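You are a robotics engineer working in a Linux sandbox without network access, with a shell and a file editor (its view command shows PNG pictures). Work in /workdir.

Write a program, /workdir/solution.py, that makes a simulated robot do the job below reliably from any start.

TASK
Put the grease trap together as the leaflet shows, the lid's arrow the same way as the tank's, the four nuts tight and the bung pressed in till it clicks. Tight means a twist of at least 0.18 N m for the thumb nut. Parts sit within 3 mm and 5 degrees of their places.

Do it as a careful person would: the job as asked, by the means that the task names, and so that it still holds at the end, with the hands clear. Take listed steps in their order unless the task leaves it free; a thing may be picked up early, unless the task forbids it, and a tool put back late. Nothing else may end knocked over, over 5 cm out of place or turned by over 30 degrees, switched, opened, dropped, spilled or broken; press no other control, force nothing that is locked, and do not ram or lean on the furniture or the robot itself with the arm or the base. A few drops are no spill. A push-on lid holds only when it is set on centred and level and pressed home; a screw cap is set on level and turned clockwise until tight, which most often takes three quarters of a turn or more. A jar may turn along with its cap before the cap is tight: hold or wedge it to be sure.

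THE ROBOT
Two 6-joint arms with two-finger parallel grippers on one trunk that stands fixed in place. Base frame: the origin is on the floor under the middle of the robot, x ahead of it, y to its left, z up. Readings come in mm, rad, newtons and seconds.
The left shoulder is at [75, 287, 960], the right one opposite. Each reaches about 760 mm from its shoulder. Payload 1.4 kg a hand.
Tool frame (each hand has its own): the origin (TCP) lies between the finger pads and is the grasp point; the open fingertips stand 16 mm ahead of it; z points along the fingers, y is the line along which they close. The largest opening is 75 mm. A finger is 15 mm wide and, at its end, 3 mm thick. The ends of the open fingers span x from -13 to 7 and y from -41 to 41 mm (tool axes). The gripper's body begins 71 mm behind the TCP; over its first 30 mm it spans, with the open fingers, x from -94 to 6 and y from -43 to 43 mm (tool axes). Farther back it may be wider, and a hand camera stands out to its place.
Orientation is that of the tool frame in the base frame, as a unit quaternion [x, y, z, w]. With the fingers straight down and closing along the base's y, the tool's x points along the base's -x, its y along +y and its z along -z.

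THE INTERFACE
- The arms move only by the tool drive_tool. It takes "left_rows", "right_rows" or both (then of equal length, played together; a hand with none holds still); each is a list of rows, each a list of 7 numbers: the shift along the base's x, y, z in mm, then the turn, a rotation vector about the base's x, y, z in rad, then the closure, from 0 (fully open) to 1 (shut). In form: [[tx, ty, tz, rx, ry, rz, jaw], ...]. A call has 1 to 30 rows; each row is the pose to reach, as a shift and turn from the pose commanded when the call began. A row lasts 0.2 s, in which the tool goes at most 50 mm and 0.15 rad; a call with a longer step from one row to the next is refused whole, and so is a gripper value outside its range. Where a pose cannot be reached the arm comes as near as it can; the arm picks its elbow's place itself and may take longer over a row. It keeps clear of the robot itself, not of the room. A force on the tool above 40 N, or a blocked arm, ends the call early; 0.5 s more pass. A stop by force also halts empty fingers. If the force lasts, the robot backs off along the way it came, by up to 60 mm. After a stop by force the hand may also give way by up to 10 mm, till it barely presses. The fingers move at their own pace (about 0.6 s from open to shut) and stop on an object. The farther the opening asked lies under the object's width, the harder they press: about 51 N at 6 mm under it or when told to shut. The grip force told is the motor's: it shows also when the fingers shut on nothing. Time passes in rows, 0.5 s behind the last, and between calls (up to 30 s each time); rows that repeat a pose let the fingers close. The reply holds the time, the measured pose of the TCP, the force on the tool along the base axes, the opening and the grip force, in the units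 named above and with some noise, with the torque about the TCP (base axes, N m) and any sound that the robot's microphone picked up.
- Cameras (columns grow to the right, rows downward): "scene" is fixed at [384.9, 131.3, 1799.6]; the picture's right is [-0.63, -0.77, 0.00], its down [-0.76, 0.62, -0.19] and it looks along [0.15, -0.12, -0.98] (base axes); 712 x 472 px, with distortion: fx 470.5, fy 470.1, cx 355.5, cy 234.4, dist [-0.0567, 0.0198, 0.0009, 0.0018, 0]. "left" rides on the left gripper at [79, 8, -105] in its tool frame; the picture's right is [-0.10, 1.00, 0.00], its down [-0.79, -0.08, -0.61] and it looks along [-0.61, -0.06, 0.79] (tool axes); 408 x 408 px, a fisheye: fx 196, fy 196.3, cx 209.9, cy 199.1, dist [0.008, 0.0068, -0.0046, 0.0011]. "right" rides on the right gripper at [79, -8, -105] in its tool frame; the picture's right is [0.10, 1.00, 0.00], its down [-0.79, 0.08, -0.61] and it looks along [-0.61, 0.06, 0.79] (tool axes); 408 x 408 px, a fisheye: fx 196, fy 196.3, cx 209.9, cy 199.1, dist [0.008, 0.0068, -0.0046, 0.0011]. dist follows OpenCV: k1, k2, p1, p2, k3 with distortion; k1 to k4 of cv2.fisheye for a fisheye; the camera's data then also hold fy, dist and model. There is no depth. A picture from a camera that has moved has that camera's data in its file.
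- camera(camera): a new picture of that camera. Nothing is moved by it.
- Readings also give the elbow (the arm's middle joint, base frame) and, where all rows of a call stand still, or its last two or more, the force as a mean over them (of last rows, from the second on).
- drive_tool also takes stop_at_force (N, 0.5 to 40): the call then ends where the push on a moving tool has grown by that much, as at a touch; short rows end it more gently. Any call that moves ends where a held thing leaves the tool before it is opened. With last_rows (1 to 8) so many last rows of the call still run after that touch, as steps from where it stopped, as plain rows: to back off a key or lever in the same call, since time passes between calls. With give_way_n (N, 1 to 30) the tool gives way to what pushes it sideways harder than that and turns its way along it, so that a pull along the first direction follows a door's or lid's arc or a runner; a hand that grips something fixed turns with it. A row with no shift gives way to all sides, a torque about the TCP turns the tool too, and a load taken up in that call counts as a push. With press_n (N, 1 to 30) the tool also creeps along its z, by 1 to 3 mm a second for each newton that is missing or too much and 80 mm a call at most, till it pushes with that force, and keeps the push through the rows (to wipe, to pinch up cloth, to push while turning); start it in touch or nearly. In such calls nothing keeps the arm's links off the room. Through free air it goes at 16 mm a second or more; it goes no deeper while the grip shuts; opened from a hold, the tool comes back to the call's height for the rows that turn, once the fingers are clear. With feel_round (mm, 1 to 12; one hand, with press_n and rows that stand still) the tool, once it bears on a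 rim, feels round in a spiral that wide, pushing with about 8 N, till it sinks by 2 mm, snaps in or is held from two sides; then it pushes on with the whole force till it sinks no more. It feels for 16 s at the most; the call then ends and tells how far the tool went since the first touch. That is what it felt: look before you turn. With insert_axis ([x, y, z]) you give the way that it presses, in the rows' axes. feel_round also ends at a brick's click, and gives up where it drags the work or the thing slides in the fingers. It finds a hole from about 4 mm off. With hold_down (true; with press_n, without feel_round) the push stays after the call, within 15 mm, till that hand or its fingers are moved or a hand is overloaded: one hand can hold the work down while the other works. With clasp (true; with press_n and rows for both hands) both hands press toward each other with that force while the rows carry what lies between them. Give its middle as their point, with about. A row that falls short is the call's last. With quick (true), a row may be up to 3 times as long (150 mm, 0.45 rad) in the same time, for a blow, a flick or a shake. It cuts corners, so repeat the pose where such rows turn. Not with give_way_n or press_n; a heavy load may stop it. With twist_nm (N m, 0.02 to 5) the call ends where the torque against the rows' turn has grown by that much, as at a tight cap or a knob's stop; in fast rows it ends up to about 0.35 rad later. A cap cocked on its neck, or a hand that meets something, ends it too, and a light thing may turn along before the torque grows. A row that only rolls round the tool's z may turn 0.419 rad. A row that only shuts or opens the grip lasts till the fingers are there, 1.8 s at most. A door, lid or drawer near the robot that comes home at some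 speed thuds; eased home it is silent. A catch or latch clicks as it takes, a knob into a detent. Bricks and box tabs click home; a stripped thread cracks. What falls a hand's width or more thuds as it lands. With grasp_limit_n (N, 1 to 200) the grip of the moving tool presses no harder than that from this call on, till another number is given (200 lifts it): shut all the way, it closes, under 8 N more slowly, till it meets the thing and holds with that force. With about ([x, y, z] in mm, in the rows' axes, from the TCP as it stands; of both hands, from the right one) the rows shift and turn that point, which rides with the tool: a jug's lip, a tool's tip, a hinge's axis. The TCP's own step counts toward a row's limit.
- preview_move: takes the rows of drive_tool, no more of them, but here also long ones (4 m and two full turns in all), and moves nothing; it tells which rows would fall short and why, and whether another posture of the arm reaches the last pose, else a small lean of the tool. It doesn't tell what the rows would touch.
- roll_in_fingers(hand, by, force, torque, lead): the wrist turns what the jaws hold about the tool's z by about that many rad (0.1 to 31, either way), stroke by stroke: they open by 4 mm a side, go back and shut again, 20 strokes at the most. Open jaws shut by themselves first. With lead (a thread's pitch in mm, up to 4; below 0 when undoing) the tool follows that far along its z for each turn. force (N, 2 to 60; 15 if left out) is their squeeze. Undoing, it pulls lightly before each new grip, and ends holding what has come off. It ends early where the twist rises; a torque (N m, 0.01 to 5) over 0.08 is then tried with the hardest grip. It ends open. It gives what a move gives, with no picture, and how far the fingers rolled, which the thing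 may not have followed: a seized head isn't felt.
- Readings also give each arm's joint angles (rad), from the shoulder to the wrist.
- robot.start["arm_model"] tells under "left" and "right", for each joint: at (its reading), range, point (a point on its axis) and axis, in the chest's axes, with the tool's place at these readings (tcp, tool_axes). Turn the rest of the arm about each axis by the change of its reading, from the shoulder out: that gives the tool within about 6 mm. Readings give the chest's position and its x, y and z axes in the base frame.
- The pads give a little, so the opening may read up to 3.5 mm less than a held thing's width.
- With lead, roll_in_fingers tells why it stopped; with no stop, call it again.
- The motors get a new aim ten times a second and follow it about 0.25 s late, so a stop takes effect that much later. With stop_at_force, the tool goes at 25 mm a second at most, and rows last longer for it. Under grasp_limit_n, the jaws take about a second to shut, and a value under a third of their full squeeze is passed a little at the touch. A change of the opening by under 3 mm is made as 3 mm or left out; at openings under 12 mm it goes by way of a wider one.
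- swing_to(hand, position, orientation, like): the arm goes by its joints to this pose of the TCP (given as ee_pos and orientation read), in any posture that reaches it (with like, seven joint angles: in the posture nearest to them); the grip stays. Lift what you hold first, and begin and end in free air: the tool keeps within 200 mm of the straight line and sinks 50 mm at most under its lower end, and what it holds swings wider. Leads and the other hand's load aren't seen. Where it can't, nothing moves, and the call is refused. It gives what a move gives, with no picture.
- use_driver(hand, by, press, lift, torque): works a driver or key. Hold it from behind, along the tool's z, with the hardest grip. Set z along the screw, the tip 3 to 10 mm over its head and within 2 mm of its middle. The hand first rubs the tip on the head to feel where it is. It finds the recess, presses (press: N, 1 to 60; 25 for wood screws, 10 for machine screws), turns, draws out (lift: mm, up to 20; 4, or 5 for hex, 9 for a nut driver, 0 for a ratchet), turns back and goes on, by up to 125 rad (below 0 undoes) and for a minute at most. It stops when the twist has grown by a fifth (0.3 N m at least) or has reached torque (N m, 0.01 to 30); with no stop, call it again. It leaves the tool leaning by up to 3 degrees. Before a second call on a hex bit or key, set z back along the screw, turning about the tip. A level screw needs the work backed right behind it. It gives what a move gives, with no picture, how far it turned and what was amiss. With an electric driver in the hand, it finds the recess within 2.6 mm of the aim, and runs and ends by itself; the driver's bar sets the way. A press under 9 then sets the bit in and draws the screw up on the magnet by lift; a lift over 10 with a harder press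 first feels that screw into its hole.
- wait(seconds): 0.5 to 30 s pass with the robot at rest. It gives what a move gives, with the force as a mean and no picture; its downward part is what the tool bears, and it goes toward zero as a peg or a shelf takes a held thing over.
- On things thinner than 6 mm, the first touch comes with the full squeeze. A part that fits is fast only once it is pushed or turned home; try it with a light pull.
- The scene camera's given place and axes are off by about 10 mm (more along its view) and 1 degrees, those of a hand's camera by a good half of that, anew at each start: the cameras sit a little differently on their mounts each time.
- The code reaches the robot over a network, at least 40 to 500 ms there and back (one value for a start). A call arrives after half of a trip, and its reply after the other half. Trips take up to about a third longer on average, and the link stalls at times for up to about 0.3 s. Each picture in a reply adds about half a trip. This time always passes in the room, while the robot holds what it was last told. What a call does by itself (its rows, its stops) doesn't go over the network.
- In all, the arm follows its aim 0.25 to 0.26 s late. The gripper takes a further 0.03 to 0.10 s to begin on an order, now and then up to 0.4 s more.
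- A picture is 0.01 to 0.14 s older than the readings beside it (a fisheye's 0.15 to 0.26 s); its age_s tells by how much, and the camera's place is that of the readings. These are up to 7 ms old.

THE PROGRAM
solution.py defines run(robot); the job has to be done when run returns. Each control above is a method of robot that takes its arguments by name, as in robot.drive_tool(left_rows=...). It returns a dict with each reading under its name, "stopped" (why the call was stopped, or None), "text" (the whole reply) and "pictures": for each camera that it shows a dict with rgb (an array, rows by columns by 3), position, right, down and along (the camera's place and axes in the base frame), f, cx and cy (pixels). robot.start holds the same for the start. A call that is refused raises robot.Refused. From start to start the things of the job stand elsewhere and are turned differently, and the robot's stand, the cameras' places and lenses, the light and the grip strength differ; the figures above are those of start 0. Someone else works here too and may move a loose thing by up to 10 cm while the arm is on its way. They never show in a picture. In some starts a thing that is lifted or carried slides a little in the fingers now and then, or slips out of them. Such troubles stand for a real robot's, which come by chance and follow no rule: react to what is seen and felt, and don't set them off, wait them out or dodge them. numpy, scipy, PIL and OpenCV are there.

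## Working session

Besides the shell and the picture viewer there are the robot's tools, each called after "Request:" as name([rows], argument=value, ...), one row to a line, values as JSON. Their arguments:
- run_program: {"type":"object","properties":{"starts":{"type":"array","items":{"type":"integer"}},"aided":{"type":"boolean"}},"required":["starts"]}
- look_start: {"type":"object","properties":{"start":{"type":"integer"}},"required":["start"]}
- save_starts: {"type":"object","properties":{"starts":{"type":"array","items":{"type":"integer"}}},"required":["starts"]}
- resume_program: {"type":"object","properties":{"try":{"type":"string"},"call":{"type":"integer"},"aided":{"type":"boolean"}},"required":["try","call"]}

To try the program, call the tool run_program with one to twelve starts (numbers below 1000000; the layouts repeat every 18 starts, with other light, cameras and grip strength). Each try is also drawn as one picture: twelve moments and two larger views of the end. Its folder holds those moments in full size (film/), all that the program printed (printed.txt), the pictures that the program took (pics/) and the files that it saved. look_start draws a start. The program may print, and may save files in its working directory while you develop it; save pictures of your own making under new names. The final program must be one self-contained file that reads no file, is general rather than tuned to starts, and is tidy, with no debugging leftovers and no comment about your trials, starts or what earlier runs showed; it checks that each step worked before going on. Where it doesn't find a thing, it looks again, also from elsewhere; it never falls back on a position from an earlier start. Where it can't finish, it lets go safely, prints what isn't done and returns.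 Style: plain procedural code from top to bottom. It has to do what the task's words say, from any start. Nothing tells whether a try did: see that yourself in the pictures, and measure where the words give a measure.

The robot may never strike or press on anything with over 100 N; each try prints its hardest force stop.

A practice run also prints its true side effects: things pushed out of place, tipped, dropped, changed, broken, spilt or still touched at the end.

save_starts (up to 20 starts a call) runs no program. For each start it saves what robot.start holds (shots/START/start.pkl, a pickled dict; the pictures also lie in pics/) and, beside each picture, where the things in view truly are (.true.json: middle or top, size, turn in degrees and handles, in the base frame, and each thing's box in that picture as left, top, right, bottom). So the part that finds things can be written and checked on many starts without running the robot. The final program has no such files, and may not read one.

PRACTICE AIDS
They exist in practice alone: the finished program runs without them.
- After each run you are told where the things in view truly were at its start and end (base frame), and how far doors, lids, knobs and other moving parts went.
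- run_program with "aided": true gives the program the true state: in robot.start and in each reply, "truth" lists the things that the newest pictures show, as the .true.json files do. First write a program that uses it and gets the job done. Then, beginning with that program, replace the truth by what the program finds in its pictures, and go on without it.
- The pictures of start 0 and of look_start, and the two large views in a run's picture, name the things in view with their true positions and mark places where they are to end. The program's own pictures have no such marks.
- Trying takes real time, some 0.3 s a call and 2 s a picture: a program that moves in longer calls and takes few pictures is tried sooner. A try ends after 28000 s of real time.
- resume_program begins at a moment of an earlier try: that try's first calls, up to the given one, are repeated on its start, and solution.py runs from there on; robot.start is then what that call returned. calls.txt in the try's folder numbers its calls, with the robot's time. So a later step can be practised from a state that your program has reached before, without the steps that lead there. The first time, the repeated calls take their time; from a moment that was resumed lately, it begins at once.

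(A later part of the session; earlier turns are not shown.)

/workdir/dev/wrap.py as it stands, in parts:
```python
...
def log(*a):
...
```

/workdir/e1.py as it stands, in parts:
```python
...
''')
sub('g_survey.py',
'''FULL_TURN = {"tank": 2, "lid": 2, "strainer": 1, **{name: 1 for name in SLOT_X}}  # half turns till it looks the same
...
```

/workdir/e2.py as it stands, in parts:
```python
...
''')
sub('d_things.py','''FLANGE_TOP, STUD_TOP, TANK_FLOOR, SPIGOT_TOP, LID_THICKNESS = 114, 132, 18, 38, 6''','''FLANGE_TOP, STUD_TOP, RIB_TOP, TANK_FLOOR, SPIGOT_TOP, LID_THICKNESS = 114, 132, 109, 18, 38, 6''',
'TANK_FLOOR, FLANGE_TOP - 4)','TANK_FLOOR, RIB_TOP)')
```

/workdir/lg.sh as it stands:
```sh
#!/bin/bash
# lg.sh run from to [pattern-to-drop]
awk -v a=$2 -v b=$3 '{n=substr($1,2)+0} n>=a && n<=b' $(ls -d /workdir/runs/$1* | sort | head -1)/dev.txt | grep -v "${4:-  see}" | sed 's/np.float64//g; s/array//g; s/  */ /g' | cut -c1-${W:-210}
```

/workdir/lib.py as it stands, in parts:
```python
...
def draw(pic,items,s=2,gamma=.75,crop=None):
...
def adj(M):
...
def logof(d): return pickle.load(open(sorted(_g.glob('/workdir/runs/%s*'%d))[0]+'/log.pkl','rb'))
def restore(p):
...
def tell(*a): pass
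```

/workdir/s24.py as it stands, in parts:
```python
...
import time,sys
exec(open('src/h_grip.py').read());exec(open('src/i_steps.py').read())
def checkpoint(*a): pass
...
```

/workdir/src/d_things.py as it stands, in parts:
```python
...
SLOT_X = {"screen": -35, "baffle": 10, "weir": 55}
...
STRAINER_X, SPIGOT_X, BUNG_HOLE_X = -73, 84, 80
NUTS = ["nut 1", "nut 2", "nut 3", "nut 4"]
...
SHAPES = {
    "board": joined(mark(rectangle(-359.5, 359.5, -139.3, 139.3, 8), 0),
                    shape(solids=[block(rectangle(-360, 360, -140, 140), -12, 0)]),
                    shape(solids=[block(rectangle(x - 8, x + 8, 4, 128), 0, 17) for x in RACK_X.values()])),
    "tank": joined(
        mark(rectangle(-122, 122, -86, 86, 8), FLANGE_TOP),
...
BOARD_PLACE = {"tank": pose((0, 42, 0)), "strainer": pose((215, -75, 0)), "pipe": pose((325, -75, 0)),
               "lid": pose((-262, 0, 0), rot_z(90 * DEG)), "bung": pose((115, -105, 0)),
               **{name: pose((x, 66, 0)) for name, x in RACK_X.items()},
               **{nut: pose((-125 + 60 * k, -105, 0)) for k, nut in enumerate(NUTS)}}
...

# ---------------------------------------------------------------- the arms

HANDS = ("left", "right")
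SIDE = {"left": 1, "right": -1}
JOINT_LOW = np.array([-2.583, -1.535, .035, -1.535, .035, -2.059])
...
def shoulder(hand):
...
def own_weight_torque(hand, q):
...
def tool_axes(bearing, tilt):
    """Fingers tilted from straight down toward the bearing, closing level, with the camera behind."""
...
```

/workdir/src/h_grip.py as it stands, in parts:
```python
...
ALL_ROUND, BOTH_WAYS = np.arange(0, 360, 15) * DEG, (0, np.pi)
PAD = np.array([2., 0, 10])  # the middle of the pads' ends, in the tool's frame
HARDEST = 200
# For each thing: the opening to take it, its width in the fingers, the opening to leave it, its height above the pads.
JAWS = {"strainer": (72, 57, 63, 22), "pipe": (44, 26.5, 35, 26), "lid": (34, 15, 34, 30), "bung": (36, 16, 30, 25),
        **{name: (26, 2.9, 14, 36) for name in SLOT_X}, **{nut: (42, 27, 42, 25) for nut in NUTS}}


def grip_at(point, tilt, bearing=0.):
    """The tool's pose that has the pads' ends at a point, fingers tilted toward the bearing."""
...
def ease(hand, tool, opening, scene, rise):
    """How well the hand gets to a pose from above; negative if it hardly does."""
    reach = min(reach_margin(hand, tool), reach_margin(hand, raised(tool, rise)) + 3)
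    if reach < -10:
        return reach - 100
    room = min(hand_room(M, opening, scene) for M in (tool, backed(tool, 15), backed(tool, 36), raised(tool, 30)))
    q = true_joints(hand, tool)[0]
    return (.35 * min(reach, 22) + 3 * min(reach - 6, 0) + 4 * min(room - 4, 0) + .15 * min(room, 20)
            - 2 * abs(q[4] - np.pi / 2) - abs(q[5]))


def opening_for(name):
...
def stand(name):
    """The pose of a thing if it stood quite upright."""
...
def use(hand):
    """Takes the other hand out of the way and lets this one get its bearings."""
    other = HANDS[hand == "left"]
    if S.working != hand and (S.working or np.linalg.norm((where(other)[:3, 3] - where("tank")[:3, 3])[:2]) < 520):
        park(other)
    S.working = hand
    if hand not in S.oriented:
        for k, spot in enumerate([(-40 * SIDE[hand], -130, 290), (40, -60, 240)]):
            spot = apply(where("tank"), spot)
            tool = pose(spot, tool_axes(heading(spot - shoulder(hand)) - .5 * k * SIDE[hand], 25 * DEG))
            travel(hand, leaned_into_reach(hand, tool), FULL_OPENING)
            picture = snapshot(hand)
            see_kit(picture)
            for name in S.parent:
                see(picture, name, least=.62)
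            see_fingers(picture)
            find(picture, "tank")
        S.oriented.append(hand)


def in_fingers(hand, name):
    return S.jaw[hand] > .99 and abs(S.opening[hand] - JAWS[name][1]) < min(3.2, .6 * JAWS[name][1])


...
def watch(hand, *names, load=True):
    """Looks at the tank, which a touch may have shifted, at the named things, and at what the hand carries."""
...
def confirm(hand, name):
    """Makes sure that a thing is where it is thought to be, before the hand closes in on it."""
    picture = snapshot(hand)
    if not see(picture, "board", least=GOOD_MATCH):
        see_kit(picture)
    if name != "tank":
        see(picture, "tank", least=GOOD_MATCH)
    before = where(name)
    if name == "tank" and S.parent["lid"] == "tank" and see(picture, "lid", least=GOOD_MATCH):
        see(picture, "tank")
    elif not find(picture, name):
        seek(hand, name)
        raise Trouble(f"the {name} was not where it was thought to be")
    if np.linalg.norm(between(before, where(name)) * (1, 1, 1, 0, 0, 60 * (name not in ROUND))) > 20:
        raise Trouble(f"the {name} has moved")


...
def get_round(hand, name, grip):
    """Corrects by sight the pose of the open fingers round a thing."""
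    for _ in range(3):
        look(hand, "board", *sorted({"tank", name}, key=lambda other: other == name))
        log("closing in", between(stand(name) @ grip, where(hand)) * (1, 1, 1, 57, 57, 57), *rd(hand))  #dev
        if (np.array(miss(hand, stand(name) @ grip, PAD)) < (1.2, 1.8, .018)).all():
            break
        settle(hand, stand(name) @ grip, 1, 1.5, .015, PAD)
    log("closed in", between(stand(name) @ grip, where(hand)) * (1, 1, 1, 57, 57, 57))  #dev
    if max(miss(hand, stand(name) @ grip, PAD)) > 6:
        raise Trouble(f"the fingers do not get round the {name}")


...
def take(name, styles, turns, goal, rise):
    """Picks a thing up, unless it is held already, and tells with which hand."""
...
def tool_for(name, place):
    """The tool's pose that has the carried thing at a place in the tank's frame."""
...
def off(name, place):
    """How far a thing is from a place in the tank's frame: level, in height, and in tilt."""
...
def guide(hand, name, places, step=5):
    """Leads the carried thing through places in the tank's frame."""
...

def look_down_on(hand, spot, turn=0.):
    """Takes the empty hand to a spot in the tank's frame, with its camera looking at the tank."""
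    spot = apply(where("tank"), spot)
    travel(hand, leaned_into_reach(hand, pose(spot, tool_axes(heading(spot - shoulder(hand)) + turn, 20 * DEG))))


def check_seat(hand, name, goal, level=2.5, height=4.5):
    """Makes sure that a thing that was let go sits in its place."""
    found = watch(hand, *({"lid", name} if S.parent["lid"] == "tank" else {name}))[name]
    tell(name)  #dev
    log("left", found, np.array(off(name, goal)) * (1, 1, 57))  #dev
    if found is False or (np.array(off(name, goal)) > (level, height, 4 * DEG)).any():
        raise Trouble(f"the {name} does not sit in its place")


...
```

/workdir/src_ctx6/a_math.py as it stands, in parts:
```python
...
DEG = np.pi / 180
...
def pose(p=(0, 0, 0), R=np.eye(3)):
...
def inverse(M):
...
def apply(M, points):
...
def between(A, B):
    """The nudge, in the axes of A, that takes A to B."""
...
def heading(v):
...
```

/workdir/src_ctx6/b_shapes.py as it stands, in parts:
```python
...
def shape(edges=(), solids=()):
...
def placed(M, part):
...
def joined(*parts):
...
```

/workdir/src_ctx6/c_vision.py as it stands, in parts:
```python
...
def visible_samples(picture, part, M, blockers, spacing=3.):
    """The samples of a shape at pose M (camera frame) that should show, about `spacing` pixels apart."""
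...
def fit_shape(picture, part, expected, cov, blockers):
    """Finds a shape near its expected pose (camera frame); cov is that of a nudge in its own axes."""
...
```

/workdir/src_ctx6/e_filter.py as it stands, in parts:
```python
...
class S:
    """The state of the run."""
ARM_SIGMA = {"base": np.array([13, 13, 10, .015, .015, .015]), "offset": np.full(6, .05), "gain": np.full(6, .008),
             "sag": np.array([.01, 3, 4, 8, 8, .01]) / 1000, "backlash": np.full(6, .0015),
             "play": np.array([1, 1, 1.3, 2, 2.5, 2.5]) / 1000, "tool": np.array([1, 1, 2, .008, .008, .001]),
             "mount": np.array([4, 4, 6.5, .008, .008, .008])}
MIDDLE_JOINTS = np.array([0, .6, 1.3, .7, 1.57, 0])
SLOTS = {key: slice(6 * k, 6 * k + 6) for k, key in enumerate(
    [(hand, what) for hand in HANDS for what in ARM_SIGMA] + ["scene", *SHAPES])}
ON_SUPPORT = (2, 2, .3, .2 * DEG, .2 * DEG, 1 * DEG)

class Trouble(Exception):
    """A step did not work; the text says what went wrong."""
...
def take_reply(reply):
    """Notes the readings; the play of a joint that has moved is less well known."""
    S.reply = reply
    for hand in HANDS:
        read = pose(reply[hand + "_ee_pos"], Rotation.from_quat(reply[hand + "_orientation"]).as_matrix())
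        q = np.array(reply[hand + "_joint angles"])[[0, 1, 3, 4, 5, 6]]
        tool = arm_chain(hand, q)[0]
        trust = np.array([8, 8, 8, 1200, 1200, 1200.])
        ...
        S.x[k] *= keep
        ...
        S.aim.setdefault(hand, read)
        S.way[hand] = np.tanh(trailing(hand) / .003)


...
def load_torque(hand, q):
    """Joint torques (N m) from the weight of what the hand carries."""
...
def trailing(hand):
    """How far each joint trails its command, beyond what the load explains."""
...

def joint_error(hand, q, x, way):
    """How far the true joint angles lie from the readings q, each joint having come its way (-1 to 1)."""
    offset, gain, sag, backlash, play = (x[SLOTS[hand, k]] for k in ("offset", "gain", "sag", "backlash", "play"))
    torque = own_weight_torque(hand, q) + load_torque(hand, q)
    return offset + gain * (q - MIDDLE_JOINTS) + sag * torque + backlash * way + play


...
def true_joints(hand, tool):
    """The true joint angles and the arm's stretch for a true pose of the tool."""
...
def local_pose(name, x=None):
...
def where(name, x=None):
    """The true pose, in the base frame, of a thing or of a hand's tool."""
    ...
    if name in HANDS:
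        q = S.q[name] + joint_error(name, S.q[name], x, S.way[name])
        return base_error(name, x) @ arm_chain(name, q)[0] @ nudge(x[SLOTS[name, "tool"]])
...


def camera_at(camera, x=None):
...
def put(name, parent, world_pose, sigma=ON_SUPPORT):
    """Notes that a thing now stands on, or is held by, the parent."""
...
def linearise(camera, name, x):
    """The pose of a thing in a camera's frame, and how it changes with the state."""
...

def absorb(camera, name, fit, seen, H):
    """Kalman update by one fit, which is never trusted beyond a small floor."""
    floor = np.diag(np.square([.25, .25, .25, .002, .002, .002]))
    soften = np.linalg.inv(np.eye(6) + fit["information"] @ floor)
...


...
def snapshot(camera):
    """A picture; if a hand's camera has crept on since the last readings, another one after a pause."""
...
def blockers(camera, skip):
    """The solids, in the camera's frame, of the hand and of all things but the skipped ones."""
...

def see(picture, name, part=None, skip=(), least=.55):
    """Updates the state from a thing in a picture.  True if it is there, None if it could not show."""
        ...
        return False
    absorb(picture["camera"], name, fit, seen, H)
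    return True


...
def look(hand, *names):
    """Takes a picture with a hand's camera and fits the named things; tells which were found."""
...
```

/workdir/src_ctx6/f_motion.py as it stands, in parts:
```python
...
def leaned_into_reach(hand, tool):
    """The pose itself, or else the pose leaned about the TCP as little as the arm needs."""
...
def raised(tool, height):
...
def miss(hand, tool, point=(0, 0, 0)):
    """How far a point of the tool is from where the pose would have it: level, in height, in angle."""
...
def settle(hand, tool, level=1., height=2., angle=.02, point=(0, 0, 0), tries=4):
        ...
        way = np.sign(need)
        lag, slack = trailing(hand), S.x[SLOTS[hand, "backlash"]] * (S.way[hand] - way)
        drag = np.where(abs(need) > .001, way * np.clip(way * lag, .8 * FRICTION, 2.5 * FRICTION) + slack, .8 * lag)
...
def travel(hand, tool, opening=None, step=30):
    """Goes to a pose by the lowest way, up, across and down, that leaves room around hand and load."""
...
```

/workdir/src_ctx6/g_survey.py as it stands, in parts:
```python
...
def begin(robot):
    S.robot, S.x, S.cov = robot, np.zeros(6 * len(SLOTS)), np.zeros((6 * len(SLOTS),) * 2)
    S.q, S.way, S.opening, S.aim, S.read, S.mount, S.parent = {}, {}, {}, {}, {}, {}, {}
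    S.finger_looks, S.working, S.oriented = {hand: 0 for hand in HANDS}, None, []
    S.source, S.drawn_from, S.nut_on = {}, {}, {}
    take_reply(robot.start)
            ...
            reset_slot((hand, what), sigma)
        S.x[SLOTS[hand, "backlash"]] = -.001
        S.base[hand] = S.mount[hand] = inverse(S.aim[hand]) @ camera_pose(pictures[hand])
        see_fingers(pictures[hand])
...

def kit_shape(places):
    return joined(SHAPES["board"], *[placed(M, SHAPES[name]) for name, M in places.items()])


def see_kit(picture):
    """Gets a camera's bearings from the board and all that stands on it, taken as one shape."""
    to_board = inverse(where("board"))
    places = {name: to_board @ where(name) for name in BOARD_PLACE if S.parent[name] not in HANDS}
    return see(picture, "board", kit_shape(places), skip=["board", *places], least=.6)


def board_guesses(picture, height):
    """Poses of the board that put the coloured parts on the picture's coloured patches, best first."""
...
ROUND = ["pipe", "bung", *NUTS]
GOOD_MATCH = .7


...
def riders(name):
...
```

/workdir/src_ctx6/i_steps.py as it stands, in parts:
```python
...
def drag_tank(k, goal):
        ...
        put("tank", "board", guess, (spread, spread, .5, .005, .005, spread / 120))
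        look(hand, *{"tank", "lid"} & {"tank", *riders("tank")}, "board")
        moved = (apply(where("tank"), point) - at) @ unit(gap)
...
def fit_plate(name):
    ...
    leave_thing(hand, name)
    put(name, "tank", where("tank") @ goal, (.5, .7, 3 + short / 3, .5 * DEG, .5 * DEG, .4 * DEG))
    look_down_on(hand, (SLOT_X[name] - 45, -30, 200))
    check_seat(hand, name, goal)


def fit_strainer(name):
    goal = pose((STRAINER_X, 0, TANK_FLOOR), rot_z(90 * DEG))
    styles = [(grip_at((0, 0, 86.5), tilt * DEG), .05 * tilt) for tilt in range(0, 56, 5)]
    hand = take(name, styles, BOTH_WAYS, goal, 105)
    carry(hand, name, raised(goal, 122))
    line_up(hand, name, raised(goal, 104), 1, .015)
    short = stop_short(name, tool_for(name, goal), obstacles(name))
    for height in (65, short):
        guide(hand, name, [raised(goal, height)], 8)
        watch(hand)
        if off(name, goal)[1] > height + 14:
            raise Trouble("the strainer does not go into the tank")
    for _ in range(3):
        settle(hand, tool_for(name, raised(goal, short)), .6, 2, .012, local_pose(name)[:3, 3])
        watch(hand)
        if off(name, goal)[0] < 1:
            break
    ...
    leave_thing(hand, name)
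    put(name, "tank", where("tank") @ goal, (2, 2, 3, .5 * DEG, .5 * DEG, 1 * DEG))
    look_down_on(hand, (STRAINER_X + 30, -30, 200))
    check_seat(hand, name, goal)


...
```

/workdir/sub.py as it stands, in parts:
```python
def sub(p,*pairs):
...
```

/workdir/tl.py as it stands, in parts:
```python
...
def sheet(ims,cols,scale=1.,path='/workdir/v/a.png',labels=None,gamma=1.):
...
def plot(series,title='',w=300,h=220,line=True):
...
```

View /workdir/v/a.png

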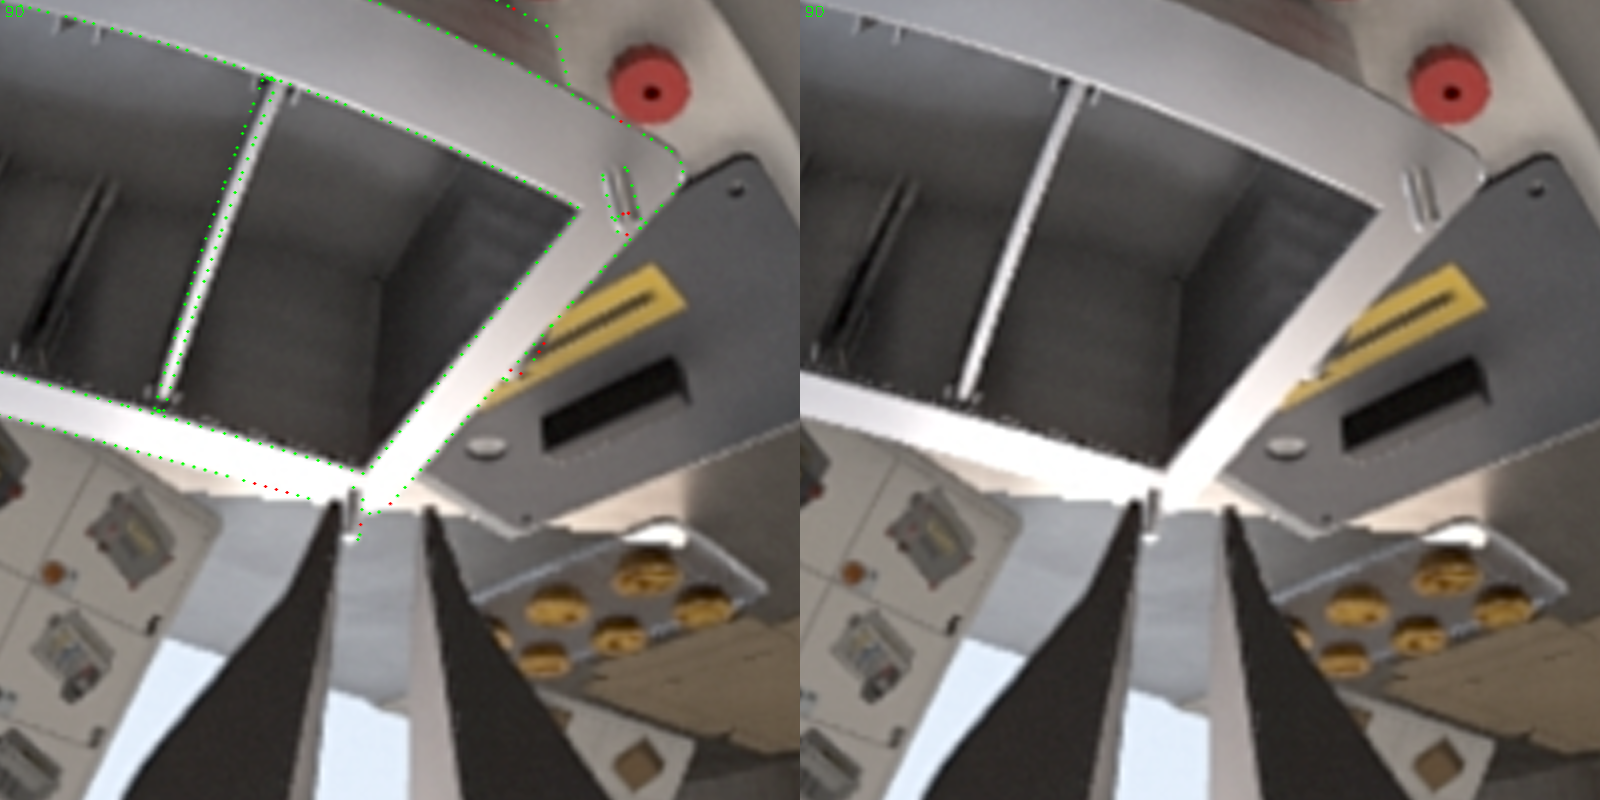

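```bash
cd /workdir && ./lg.sh 034_start6 344 378 "plan" | cut -c1-110; python3 - <<'E'
from lib import *
L=logof('034_start6');np.set_printoptions(precision=1,suppress=True)
for p in L['pics']:
    if p['n'] in (343,347,351,353,358,363,371):
        restore(p);print(p['n'],p['pic'].get('age_s'),*[(k,S.x[SLOTS['left',k]]*1e3) for k in ('play','sag','backlash')],np.sqrt(np.diag(S.cov))[SLOTS['left','sag']]*1e3)
E
```

```text
[345] see left board True 189 0.85 [-2.4 2.3 1.1 0.2 0.5 0.1]
[345] see left tank True 172 0.86 [ 2.7 -1.5 -0.4 -0. -0.1 -0. ]
[345] see left nut 4 True 47 0.87 [-1.2 0.6 0.2 -0. 0. 0. ]
[347] see left board True 173 0.79 [-0.3 -0.4 -0.3 0. -0. 0.1]
[347] see left tank True 134 0.83 [ 1. -0.4 -0.1 -0. -0.1 -0. ]
[347] see left nut 4 True 50 0.86 [ 0. -0.1 0.3 -0.1 -0. 0.1]
[351] truth nut 4 [ 21.4 -124.8 0. ] yaw -20.00 tilt 0 | belief [ 20.7 -125.3 -0.6] yaw -20.1 tilt 0.3
[353] see left board True 163 0.84 [-1.4 -0.2 -0.7 0. 0.1 0.2]
[353] see left tank True 124 0.79 [ 0.7 -0.1 -0. -0. -0. -0.2]
[353] see left nut 4 True 55 0.86 [-0.6 -0.2 0.3 -0.1 0. 0.2]
[353] see left left True 120 0.89 [-0. -0. -0.2 -0. -0. 0. ]
[353] closing in [-5.4 -3.2 -6.1 0.6 -0.6 0.1] F [-4.9 3.4 3.8] T [ 9. -26. 13.] open 41.60 grip 0.00 lag [ -7
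[358] see left board True 161 0.77 [-0.4 -0.6 -0.7 -0.1 0. 0. ]
[358] see left tank True 121 0.78 [ 1. -0.2 -0.2 -0.1 -0.1 -0.2]
[358] see left nut 4 True 56 0.86 [ 0. -0.3 0.1 -0.1 0. 0.2]
[358] see left left True 118 0.87 [-0. -0. -0. -0. -0. 0.]
[358] closing in [-6.9 -4.2 -3.9 0.7 -1.8 -0.2] F [-3.5 0.5 6.9] T [ 39. -41. 9.] open 41.60 grip 0.10 lag [-1
[363] see left board True 160 0.79 [-0.2 -0.3 -0.3 -0. -0. 0.1]
[363] see left tank True 124 0.81 [ 0.4 -0.1 -0.1 -0. -0. -0.1]
[363] see left nut 4 True 56 0.87 [ 0.1 -0.3 0.1 -0.1 -0. 0.2]
[363] see left left True 118 0.89 [-0. -0. -0. -0. -0. 0.]
[363] closing in [-7.1 -4.4 -3.4 0.8 -2.1 -0.2] F [-2.2 -1.7 6.5] T [ 44. -43. 1.] open 41.60 grip 0.10 lag [-
[367] closed in [-7.2 -4.9 -2.3 0.9 -2.7 -0.4]
[367] TROUBLE far left nut the fingers do not get round the nut 4
[367] == trouble far left nut t=586 real=346
[369] far 0 575.47
[371] see left board True 191 0.82 [ 1.2 -1.4 -1.3 -0.2 -0.1 -0.1]
[371] see left tank False 187 0.36 [0. 0. 0. 0. 0. 0.]
[371] guess nut 4 [ 435.6 -110.8 753. ] -94.24 46 0.86 13.68
[371] guess nut 4 [ 419.6 -108.8 753. ] -94.24 46 0.89 5.09
[371] see left nut 4 True 45 0.86 [ 0.9 -2.3 1.1 0. 0. 0.5]
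[373] see left board True 171 0.83 [ 0.1 -2.1 -2.7 -0.3 0.1 -0.1]
[373] see left tank False 169 0.40 [0. 0. 0. 0. 0. 0.]
[373] see left nut 4 True 52 0.83 [-0.2 -2.5 1.6 -0. 0. 0.4]
[375] truth nut 4 [ 21.2 -125.8 0. ] yaw -20.00 tilt 0 | belief [ 20.3 -117.5 1.2] yaw -18.3 tilt 0.4
[377] see left board True 163 0.81 [-0.8 1.4 2.4 0.3 0. 0.2]
[377] see left tank True 126 0.80 [ 0.4 0.1 0.1 -0. -0. -0.1]
[377] see left nut 4 False 54 0.30 [0. 0. 0. 0. 0. 0.]
[377] see left left True 121 0.87 [ 0.1 -0. -0.1 0. -0. 0. ]
[377] closing in [-2.8 -0.7 -9.7 -0.5 -0.6 0.3] F [-9.2 7.8 5.3] T [ 0. -72. 29.] open 41.60 grip 1.30 lag [-1
343 0.23 ('play', array([ 0.2, -0.1, -0.2, -0.2,  1.7, -1.3])) ('sag', array([ 0. ,  2. , -2.1,  5.2, -1.1, -0. ])) ('backlash', array([-4.3, -0.7, -0.7, -0.4, -2.3, -1. ])) [0.  0.7 1.4 4.7 7.2 0. ]
347 0.223 ('play', array([ 0.1,  0.1,  0.4,  0.2, -1.5,  0.3])) ('sag', array([ 0. ,  1.9, -2.4,  2.2,  4.6, -0. ])) ('backlash', array([-4.4, -0.7, -0.7, -0.5, -2.3, -0.8])) [0.  0.7 1.3 4.3 6.9 0. ]
353 0.218 ('play', array([-0.1, -0.1,  0.2,  0.5, -1.1, -0.4])) ('sag', array([ 0. ,  2. , -2.6,  1.8,  4.8, -0. ])) ('backlash', array([-4.2, -0.8, -0.7, -0.6, -2.4, -0.6])) [0.  0.6 1.3 4.3 6.9 0. ]
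358 0.233 ('play', array([ 0.4, -0.6, -0.3, -0. , -1.7, -1. ])) ('sag', array([ 0. ,  2.2, -2.7,  1.3,  4.5, -0. ])) ('backlash', array([-4.2, -0.7, -0.7, -0.6, -2.3, -0.6])) [0.  0.6 1.3 4.3 6.8 0. ]
363 0.222 ('play', array([ 0.2, -0.8, -0.6,  0. , -0.3, -1.3])) ('sag', array([ 0. ,  2.2, -2.6,  1. ,  4.6, -0. ])) ('backlash', array([-4.2, -0.8, -0.9, -0.6, -2.4, -0.6])) [0.  0.6 1.3 4.3 6.8 0. ]
371 0.217 ('play', array([ 0.2, -0.3, -0.3,  0.1,  0.2, -1.3])) ('sag', array([ 0. ,  2.3, -2.6,  0.7,  4.6, -0. ])) ('backlash', array([-4.2, -0.8, -1. , -0.5, -2.4, -0.8])) [0.  0.6 1.3 4.3 6.8 0. ]
```

```bash
cd /workdir && cat > s25.py <<'E'
from lib import *
L=logof('034_start6');np.set_printoptions(precision=1,suppress=True)
ims=[]
for p in L['pics']:
    if p['n'] in (345,347,363,371,373,377):
        pic=restore(p)
        if p['n']>371:
            st=[q for q in L['pics'] if q['n']==371][0]['state']
            S.x=st['x'].copy();S.base=dict(st['base']);S.cov=st['cov'].copy()
        to=inverse(where('board'));places={n:to@where(n) for n in BOARD_PLACE};kit=kit_shape(places)
        seen=inverse(camera_at('left'))@where('board')
        A=adj(inverse(seen));cov=A@np.diag(np.square([5,5,5,.03,.03,.03]))@A.T
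        fit=fit_shape(pic,kit,seen,cov,blockers('left',['board',*places]))
        cam=where('board')@inverse(fit['pose']);T=cam@inverse(camera_at('left'))@where('left')
        print(p['n'],round(fit['match'],2),between(where('left'),T)*(1,1,1,57,57,57),(true_joints('left',T)[0]-true_joints('left',where('left'))[0])*1e3,'way',S.way['left'],'q',S.q['left']*57.3)
        if p['n'] in (347,371,373): ims.append(draw(pic,[(visible_samples(pic,kit,seen,[])['uv'],(255,0,0)),(fit['samples']['uv'],(0,255,0))],2,crop=(80,60,280,220)))
sheet(ims,3)
E
python3 s25.py
```

```text
345 0.8 [ 2.3 -1.7 -2.2  0.3 -0.1 -0.5] [ 6.2 -7.2 12.7 -7.1  0.4 12.3] way [ 0.6  1.   1.  -0.9  0.9  0.8] q [ 57.2  48.3  75.   26.6 122.3  46.5]
347 0.77 [-0.2 -0.8  0.2 -0.2 -0.2 -0.3] [ 2.1  3.9 -6.6  4.   6.6  7.5] way [-0.9  1.   1.  -1.   1.  -0.9] q [ 56.4  51.4  76.5  22.3 122.6  45.7]
363 0.73 [ 0.2 -1.9  0.2 -0.6 -0.6 -0.6] [  6.5   7.8 -11.3   5.8  18.   16.8] way [-1.  1.  1.  1. -1.  1.] q [ 55.8  55.1  74.8  18.  123.   45.4]
371 0.82 [ 4.1 -2.6 -0.7  0.2  0.4 -0.1] [ 6.4  3.7 -1.4  3.8 -5.4  9.3] way [ 1.  -1.   0.3  1.  -0.9  1. ] q [ 56.7  48.5  74.4  28.  122.4  47. ]
373 0.77 [ 1.8 -3.3 -0.8  0.3  0.2 -0.2] [ 5.   3.7 -5.8  1.9 -4.   7.3] way [-0.2  1.  -1.  -1.  -0.8  0.2] q [ 55.4  52.5  73.8  23.7 121.8  46. ]
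377 0.75 [ 0.9 -2.3 -0.6 -0.2 -0.1 -0.6] [  5.    5.6 -10.1   8.3   5.5  16.3] way [-1.  1. -1. -1. -1. -1.] q [ 55.4  55.4  72.1  22.7 123.1  46.3]
```

View /workdir/v/a.png

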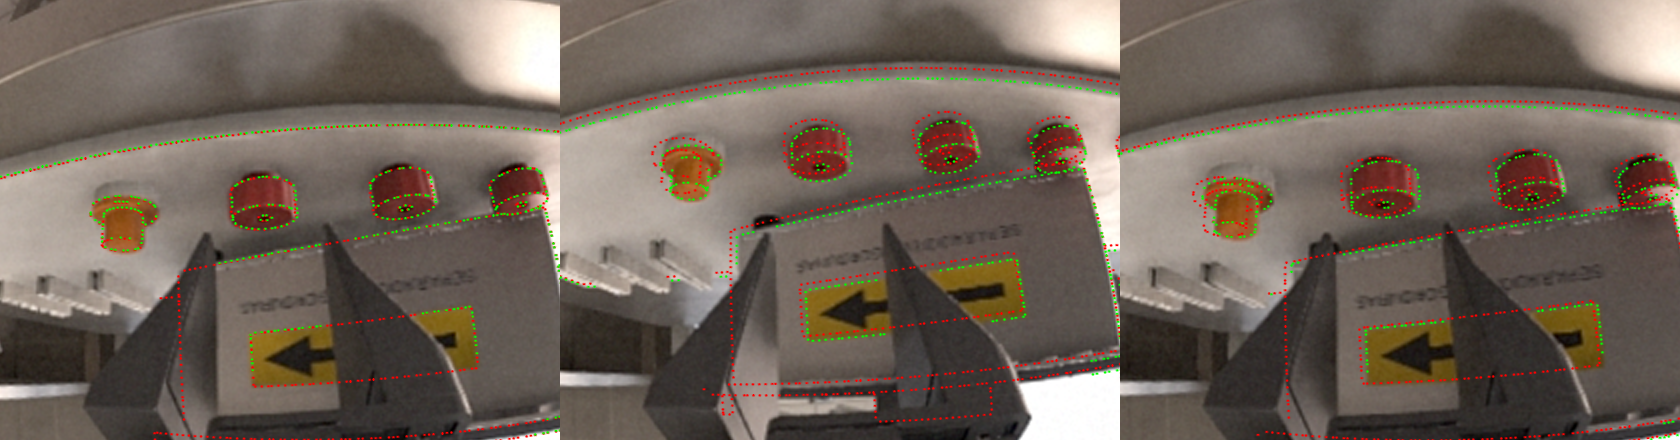

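```bash
cd /workdir && cat > s26.py <<'E'
from lib import *
import sys
ims=[]
for run,hand in [('034_start6','right'),('034_start6','left'),('034_start1','left')]:
    L=logof(run);P=[p for p in L['pics'] if p['cam']==hand]
    calls=L['calls'];rows=[]
    hist={};s=np.zeros(6);last=None
    for c in calls:
        q=np.array(c['out'][hand+'_joint angles'])[[0,1,3,4,5,6]]
        if last is not None: s=np.clip(s+(q-last)/.004,-1,1)
        last=q;hist[c['n']]=s.copy()
    for i,p in enumerate(P[:-1]):
        f=[f for f in p['fits'] if f['name']=='tank' and f.get('match',0)>.72 and f['count']>150]
        if not f or i<3: continue
        f=f[0];restore(p)
        if 'reach' in str(p['note']) and 'done' not in p['note']: continue
        fin=P[-1]['state']['x'];S.x[SLOTS[hand,'play']]=0;S.x[SLOTS[hand,'backlash']]=0
        seen,H=linearise(hand,'tank',S.x);Hp=H[:,SLOTS[hand,'play']]
        I=f['information']@np.linalg.inv(np.eye(6)+np.diag(np.square([.4,.4,.4,.002,.002,.002]))@f['information'])
        d=np.linalg.solve(Hp.T@I@Hp+np.eye(6)/.005**2,Hp.T@I@between(seen,f['pose']))
        rows.append((d*1e3,trailing(hand)*1e3,hist[max(k for k in hist if k<p['n'])],own_weight_torque(hand,S.q[hand])))
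    d,t,s,g=[np.array(x) for x in zip(*rows)]
    print(run,hand,len(d),'sd',d.std(0).round(1))
    for nm,w in (('tanh',np.tanh(t/3)),('play',s),('lin',np.clip(t,-20,20))):
        print('   ',nm,[round(np.std(d[:,j]-np.polyval(np.polyfit(w[:,j],d[:,j],1),w[:,j])),1) for j in range(6)],[round(np.polyfit(w[:,j],d[:,j],1)[0],1) for j in range(6)])
    ims+=[plot([(t[:,0],d[:,0])],run+hand+' j1 vs trail',line=False),plot([(s[:,0]+np.random.randn(len(s))*.02,d[:,0])],'j1 vs play',line=False),plot([(t[:,4],d[:,4])],'j5 vs trail',line=False),plot([(t[:,5],d[:,5])],'j6 vs trail',line=False)]
sheet(ims,4)
E
python3 s26.py
```

```text
034_start6 right 65 sd [2.1 1.4 1.  0.9 1.6 1.4]
    tanh [np.float64(1.1), np.float64(0.9), np.float64(0.9), np.float64(0.9), np.float64(1.6), np.float64(1.4)] [np.float64(-2.2), np.float64(-1.1), np.float64(-0.3), np.float64(-0.1), np.float64(-0.3), np.float64(-0.6)]
    play [np.float64(1.4), np.float64(1.2), np.float64(0.9), np.float64(0.9), np.float64(1.6), np.float64(1.4)] [np.float64(-1.8), np.float64(-0.9), np.float64(-0.4), np.float64(-0.0), np.float64(-0.2), np.float64(-0.2)]
    lin [np.float64(1.2), np.float64(0.9), np.float64(0.9), np.float64(0.9), np.float64(1.6), np.float64(1.3)] [np.float64(-0.4), np.float64(-0.1), np.float64(-0.0), np.float64(-0.0), np.float64(-0.0), np.float64(-0.1)]
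034_start6 left 19 sd [3.5 1.1 1.4 1.5 3.4 3.7]
    tanh [np.float64(1.1), np.float64(0.9), np.float64(1.4), np.float64(1.3), np.float64(2.1), np.float64(3.7)] [np.float64(-4.3), np.float64(-0.6), np.float64(0.2), np.float64(-1.0), np.float64(-3.2), np.float64(-0.3)]
    play [np.float64(1.1), np.float64(0.9), np.float64(1.4), np.float64(1.4), np.float64(3.4), np.float64(3.7)] [np.float64(-4.0), np.float64(-0.9), np.float64(0.4), np.float64(0.6), np.float64(0.7), np.float64(-0.0)]
    lin [np.float64(1.5), np.float64(0.9), np.float64(1.4), np.float64(1.1), np.float64(1.6), np.float64(3.7)] [np.float64(-0.3), np.float64(-0.0), np.float64(-0.0), np.float64(-0.1), np.float64(-0.3), np.float64(-0.0)]
034_start1 left 32 sd [2.3 1.7 1.2 1.2 1.1 1.8]
    tanh [np.float64(1.5), np.float64(1.5), np.float64(1.1), np.float64(1.2), np.float64(1.1), np.float64(1.8)] [np.float64(-2.6), np.float64(-0.9), np.float64(0.2), np.float64(-0.0), np.float64(0.2), np.float64(-0.5)]
    play [np.float64(1.3), np.float64(1.7), np.float64(1.1), np.float64(1.2), np.float64(1.1), np.float64(1.8)] [np.float64(-2.5), np.float64(-0.5), np.float64(0.1), np.float64(-0.1), np.float64(0.1), np.float64(-0.4)]
    lin [np.float64(1.7), np.float64(1.5), np.float64(1.1), np.float64(1.2), np.float64(1.1), np.float64(1.8)] [np.float64(-0.4), np.float64(-0.1), np.float64(0.0), np.float64(0.0), np.float64(0.0), np.float64(-0.0)]
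```

View /workdir/v/a.png

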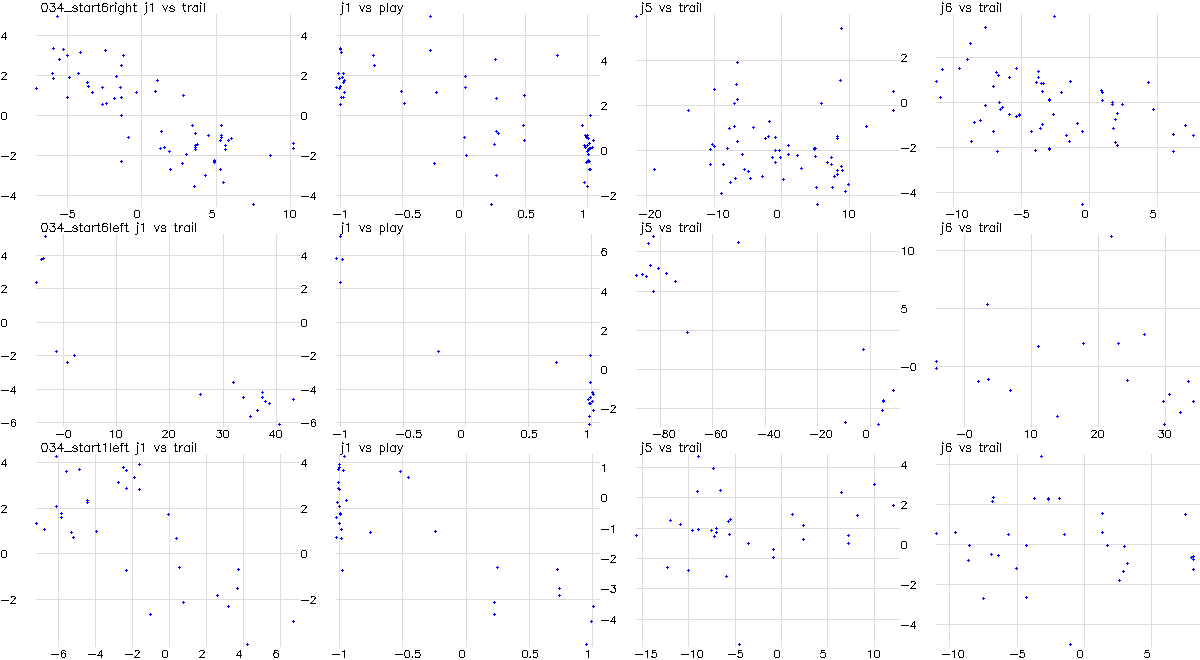

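```bash
cd /workdir && python3 - <<'E'
from sub import sub
sub('e_filter.py',
'''"sag": np.array([.01, 3, 4, 8, 8, .01]) / 1000, "backlash": np.full(6, .0015),
             "play": np.array([1, 1, 1.3, 2, 2.5, 2.5]) / 1000, "tool"''',
'''"sag": np.array([.01, 3, 4, 8, 8, .01]) / 1000, "backlash": np.full(6, .001), "give": np.full(6, .03),
             "play": np.array([1.3, 1.2, 1.3, 2, 2.5, 2.5]) / 1000, "tool"''',
'S.way[hand] = np.tanh(trailing(hand) / .003)','S.lag[hand] = trailing(hand)',
'''def joint_error(hand, q, x, way):
    """How far the true joint angles lie from the readings q, each joint having come its way (-1 to 1)."""
    offset, gain, sag, backlash, play = (x[SLOTS[hand, k]] for k in ("offset", "gain", "sag", "backlash", "play"))
    torque = own_weight_torque(hand, q) + load_torque(hand, q)
    return offset + gain * (q - MIDDLE_JOINTS) + sag * torque + backlash * way + play
''','''def joint_error(hand, q, x, lag):
    """How far the true joint angles lie from the readings q, while the joints trail their commands by the lag."""
    offset, gain, sag, backlash, give, play = (x[SLOTS[hand, k]] for k in list(ARM_SIGMA)[1:7])
    torque = own_weight_torque(hand, q) + load_torque(hand, q)
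    return offset + gain * (q - MIDDLE_JOINTS) + sag * torque + backlash * np.tanh(lag / .003) + give * lag + play
''','x, S.way[name])','x, S.lag[name])',
'''def absorb(camera, name, fit, seen, H):
    """Kalman update by one fit, which is never trusted beyond a small floor."""
    floor = np.diag(np.square([.25, .25, .25, .002, .002, .002]))''','''def absorb(camera, name, fit, seen, H, doubt=1):
    """Kalman update by one fit, which is never trusted beyond a small floor."""
    floor = np.diag(np.square([.25, .25, .25, .002, .002, .002])) * doubt ** 2''',
'''def see(picture, name, part=None, skip=(), least=.55):''','''def see(picture, name, part=None, skip=(), least=.55, doubt=1):''',
'''    absorb(picture["camera"], name, fit, seen, H)
    return True
''','''    absorb(picture["camera"], name, fit, seen, H, doubt)
    return True


def see_again(picture, name, **how):
    """Like see, but if a thing fits poorly, allows for more play in the arm and tries again."""
    found = see(picture, name, least=GOOD_MATCH, **how)
    if found is False:
        if picture["camera"] in HANDS:
            k = SLOTS[picture["camera"], "play"]
            S.cov[k, k] += np.diag(np.square(3 * ARM_SIGMA["play"]))
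        found = see(picture, name, least=.6, **how)
    return found


def see_kit(picture):
    """Gets a camera's bearings, roughly from the board and all on it as one shape, then from the board's edges."""
    to_board = inverse(where("board"))
    places = {name: to_board @ where(name) for name in BOARD_PLACE if S.parent[name] not in HANDS}
    see_again(picture, "board", part=kit_shape(places), skip=["board", *places], doubt=3)
    see(picture, "board", least=GOOD_MATCH)
''',
'''ON_SUPPORT = ''','''GOOD_MATCH = .7
ON_SUPPORT = ''',
'''    picture = snapshot(hand)
    found = {name: see(picture, name) for name in names}
''','''    picture = snapshot(hand)
    found = {name: see_kit(picture) if name == "board" else see_again(picture, name) if name == "tank"
             else see(picture, name) for name in names}
''')
sub('f_motion.py','(S.way[hand] - way)','(np.tanh(S.lag[hand] / .003) - way)')
sub('g_survey.py','S.q, S.way,','S.q, S.lag,','''        S.x[SLOTS[hand, "backlash"]] = -.001
''','''        S.x[SLOTS[hand, "backlash"]] = np.array([-2.3, -.9, -.4, -.4, -.5, -.5]) / 1000
        S.x[SLOTS[hand, "give"]] = -.05
''','''def kit_shape(places):
    return joined(SHAPES["board"], *[placed(M, SHAPES[name]) for name, M in places.items()])


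def see_kit(picture):
    """Gets a camera's bearings from the board and all that stands on it, taken as one shape."""
    to_board = inverse(where("board"))
    places = {name: to_board @ where(name) for name in BOARD_PLACE if S.parent[name] not in HANDS}
    return see(picture, "board", kit_shape(places), skip=["board", *places], least=.6)


''','','''GOOD_MATCH = .7
''','','S.source, S.drawn_from, S.nut_on = {}, {}, {}','S.source, S.drawn_from, S.nut_on, S.blocked = {}, {}, {}, []')
sub('d_things.py','''

# ---------------------------------------------------------------- the arms
''','''

def kit_shape(places):
    return joined(SHAPES["board"], *[placed(M, SHAPES[name]) for name, M in places.items()])


# ---------------------------------------------------------------- the arms
''')
sub('h_grip.py',
'''# For each thing: the opening to take it, its width in the fingers, the opening to leave it, its height above the pads.
JAWS = {"strainer": (72, 57, 63, 22), "pipe": (44, 26.5, 35, 26), "lid": (34, 15, 34, 30), "bung": (36, 16, 30, 25),
        **{name: (26, 2.9, 14, 36) for name in SLOT_X}, **{nut: (42, 27, 42, 25) for nut in NUTS}}
''','''# For each thing: the opening to take it, the openings that hold it, the opening to leave it, its height above the pads.
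JAWS = {"strainer": (72, (48, 60), 63, 26), "pipe": (44, (23, 30), 35, 26), "lid": (34, (12, 18), 34, 30),
        "bung": (36, (13, 19), 30, 25), **{name: (26, (1.2, 4.6), 14, 36) for name in SLOT_X},
        **{nut: (42, (23.5, 30), 42, 25) for nut in NUTS}}
''',
'abs(S.opening[hand] - JAWS[name][1]) < min(3.2, .6 * JAWS[name][1])','JAWS[name][1][0] < S.opening[hand] < JAWS[name][1][1]',
'''    if not see(picture, "board", least=GOOD_MATCH):
        see_kit(picture)
''','''    see_kit(picture)
''',
'''    if max(miss(hand, stand(name) @ grip, PAD)) > 6:
''','''    if max(miss(hand, stand(name) @ grip, PAD)) > 6:
        S.blocked.append(stand(name) @ grip)
''',
'''            - 2 * abs(q[4] - np.pi / 2) - abs(q[5]))
''','''            - 2 * abs(q[4] - np.pi / 2) - abs(q[5])
            - 15 * sum(np.linalg.norm(between(tool, M) * (1, 1, 1, 60, 60, 60)) < 14 for M in S.blocked))
''',
'''def check_seat(hand, name, goal, level=2.5, height=4.5):
    """Makes sure that a thing that was let go sits in its place."""
    found = watch(hand, *({"lid", name} if S.parent["lid"] == "tank" else {name}))[name]
    tell(name)  #dev
    log("left", found, np.array(off(name, goal)) * (1, 1, 57))  #dev
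    if found is False or (np.array(off(name, goal)) > (level, height, 4 * DEG)).any():
        raise Trouble(f"the {name} does not sit in its place")
''','''def seated(hand, name, goal, level=2.5, height=4.5):
    """Looks whether a thing that was let go sits in its place."""
    found = watch(hand, *(["lid"] if S.parent["lid"] == "tank" and name != "lid" else []), name)[name]
    tell(name)  #dev
    log("left", found, np.array(off(name, goal)) * (1, 1, 57))  #dev
    return found is not False and (np.array(off(name, goal)) < (level, height, 4 * DEG)).all()


def check_seat(hand, name, goal, **tolerance):
    if not seated(hand, name, goal, **tolerance):
        raise Trouble(f"the {name} does not sit in its place")


def check_inside(hand, name, goal, sigma):
    """Looks into the tank from one side of a thing and, if that leaves doubt, from the other."""
    for shift in (-30, 100):
        put(name, "tank", where("tank") @ goal, sigma)
        spot = apply(where("tank"), (goal[0, 3] + shift * SIDE[hand], -30, 200))
        travel(hand, leaned_into_reach(hand, pose(spot, tool_axes(heading(spot - shoulder(hand)), 20 * DEG))))
        if seated(hand, name, goal):
            return
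    raise Trouble(f"the {name} does not sit in its place")
''',
'''def look_down_on(hand, spot, turn=0.):
    """Takes the empty hand to a spot in the tank's frame, with its camera looking at the tank."""
    spot = apply(where("tank"), spot)
    travel(hand, leaned_into_reach(hand, pose(spot, tool_axes(heading(spot - shoulder(hand)) + turn, 20 * DEG))))


''','')
sub('i_steps.py',
'''    put(name, "tank", where("tank") @ goal, (.5, .7, 3 + short / 3, .5 * DEG, .5 * DEG, .4 * DEG))
    look_down_on(hand, (SLOT_X[name] - 45, -30, 200))
    check_seat(hand, name, goal)
''','''    check_inside(hand, name, goal, (.5, .7, 2 + short / 3, .5 * DEG, .5 * DEG, .4 * DEG))
''',
'''    styles = [(grip_at((0, 0, 86.5), tilt * DEG), .05 * tilt) for tilt in range(0, 56, 5)]
    hand = take(name, styles, BOTH_WAYS, goal, 105)
''','''    styles = [(grip_at((0, 0, 81), tilt * DEG), .05 * tilt) for tilt in range(0, 56, 5)]
    if name in S.by_handle or S.parent[name] == "tank":
        JAWS[name] = 30, (8, 15), 24, 26
        styles = [(grip_at((0, 0, 83), tilt * DEG, 90 * DEG), .05 * tilt) for tilt in range(0, 56, 5)]
    hand = take(name, styles, BOTH_WAYS, goal, 105)
'''.replace('name in S.by_handle or ',''),
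'''    for height in (65, short):
        guide(hand, name, [raised(goal, height)], 8)
        watch(hand)
''','''    for height in (55, short):
        guide(hand, name, [raised(goal, height)], 8)
        watch(hand, load=height > short)
''','''.6, 2, .012, local_pose(name)[:3, 3])
        watch(hand)
        if off(name, goal)[0] < 1:''','''.5, 2, .012, apply(local_pose(name), (0, 0, 30)))
        watch(hand, load=False)
        if miss(hand, tool_for(name, goal), apply(local_pose(name), (0, 0, 30)))[0] < .8:''',
'''    put(name, "tank", where("tank") @ goal, (2, 2, 3, .5 * DEG, .5 * DEG, 1 * DEG))
    look_down_on(hand, (STRAINER_X + 30, -30, 200))
    check_seat(hand, name, goal)
''','''    check_inside(hand, name, goal, (2, 2, 1.5, .5 * DEG, .5 * DEG, 1 * DEG))
''',
'''look(hand, *{"tank", "lid"} & {"tank", *riders("tank")}, "board")''','''look(hand, "tank", *{"lid"} & {*riders("tank")}, "board")''')
E
grep -n "S.way\|see_kit" src/*.py; python3 build.py dev/full.py
```

```text
src/e_filter.py:212:def see_kit(picture):
src/e_filter.py:228:    found = {name: see_kit(picture) if name == "board" else see_again(picture, name) if name == "tank"
src/g_survey.py:184:        see_kit(picture)
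src/h_grip.py:106:            see_kit(picture)
src/h_grip.py:151:    see_kit(picture)
```

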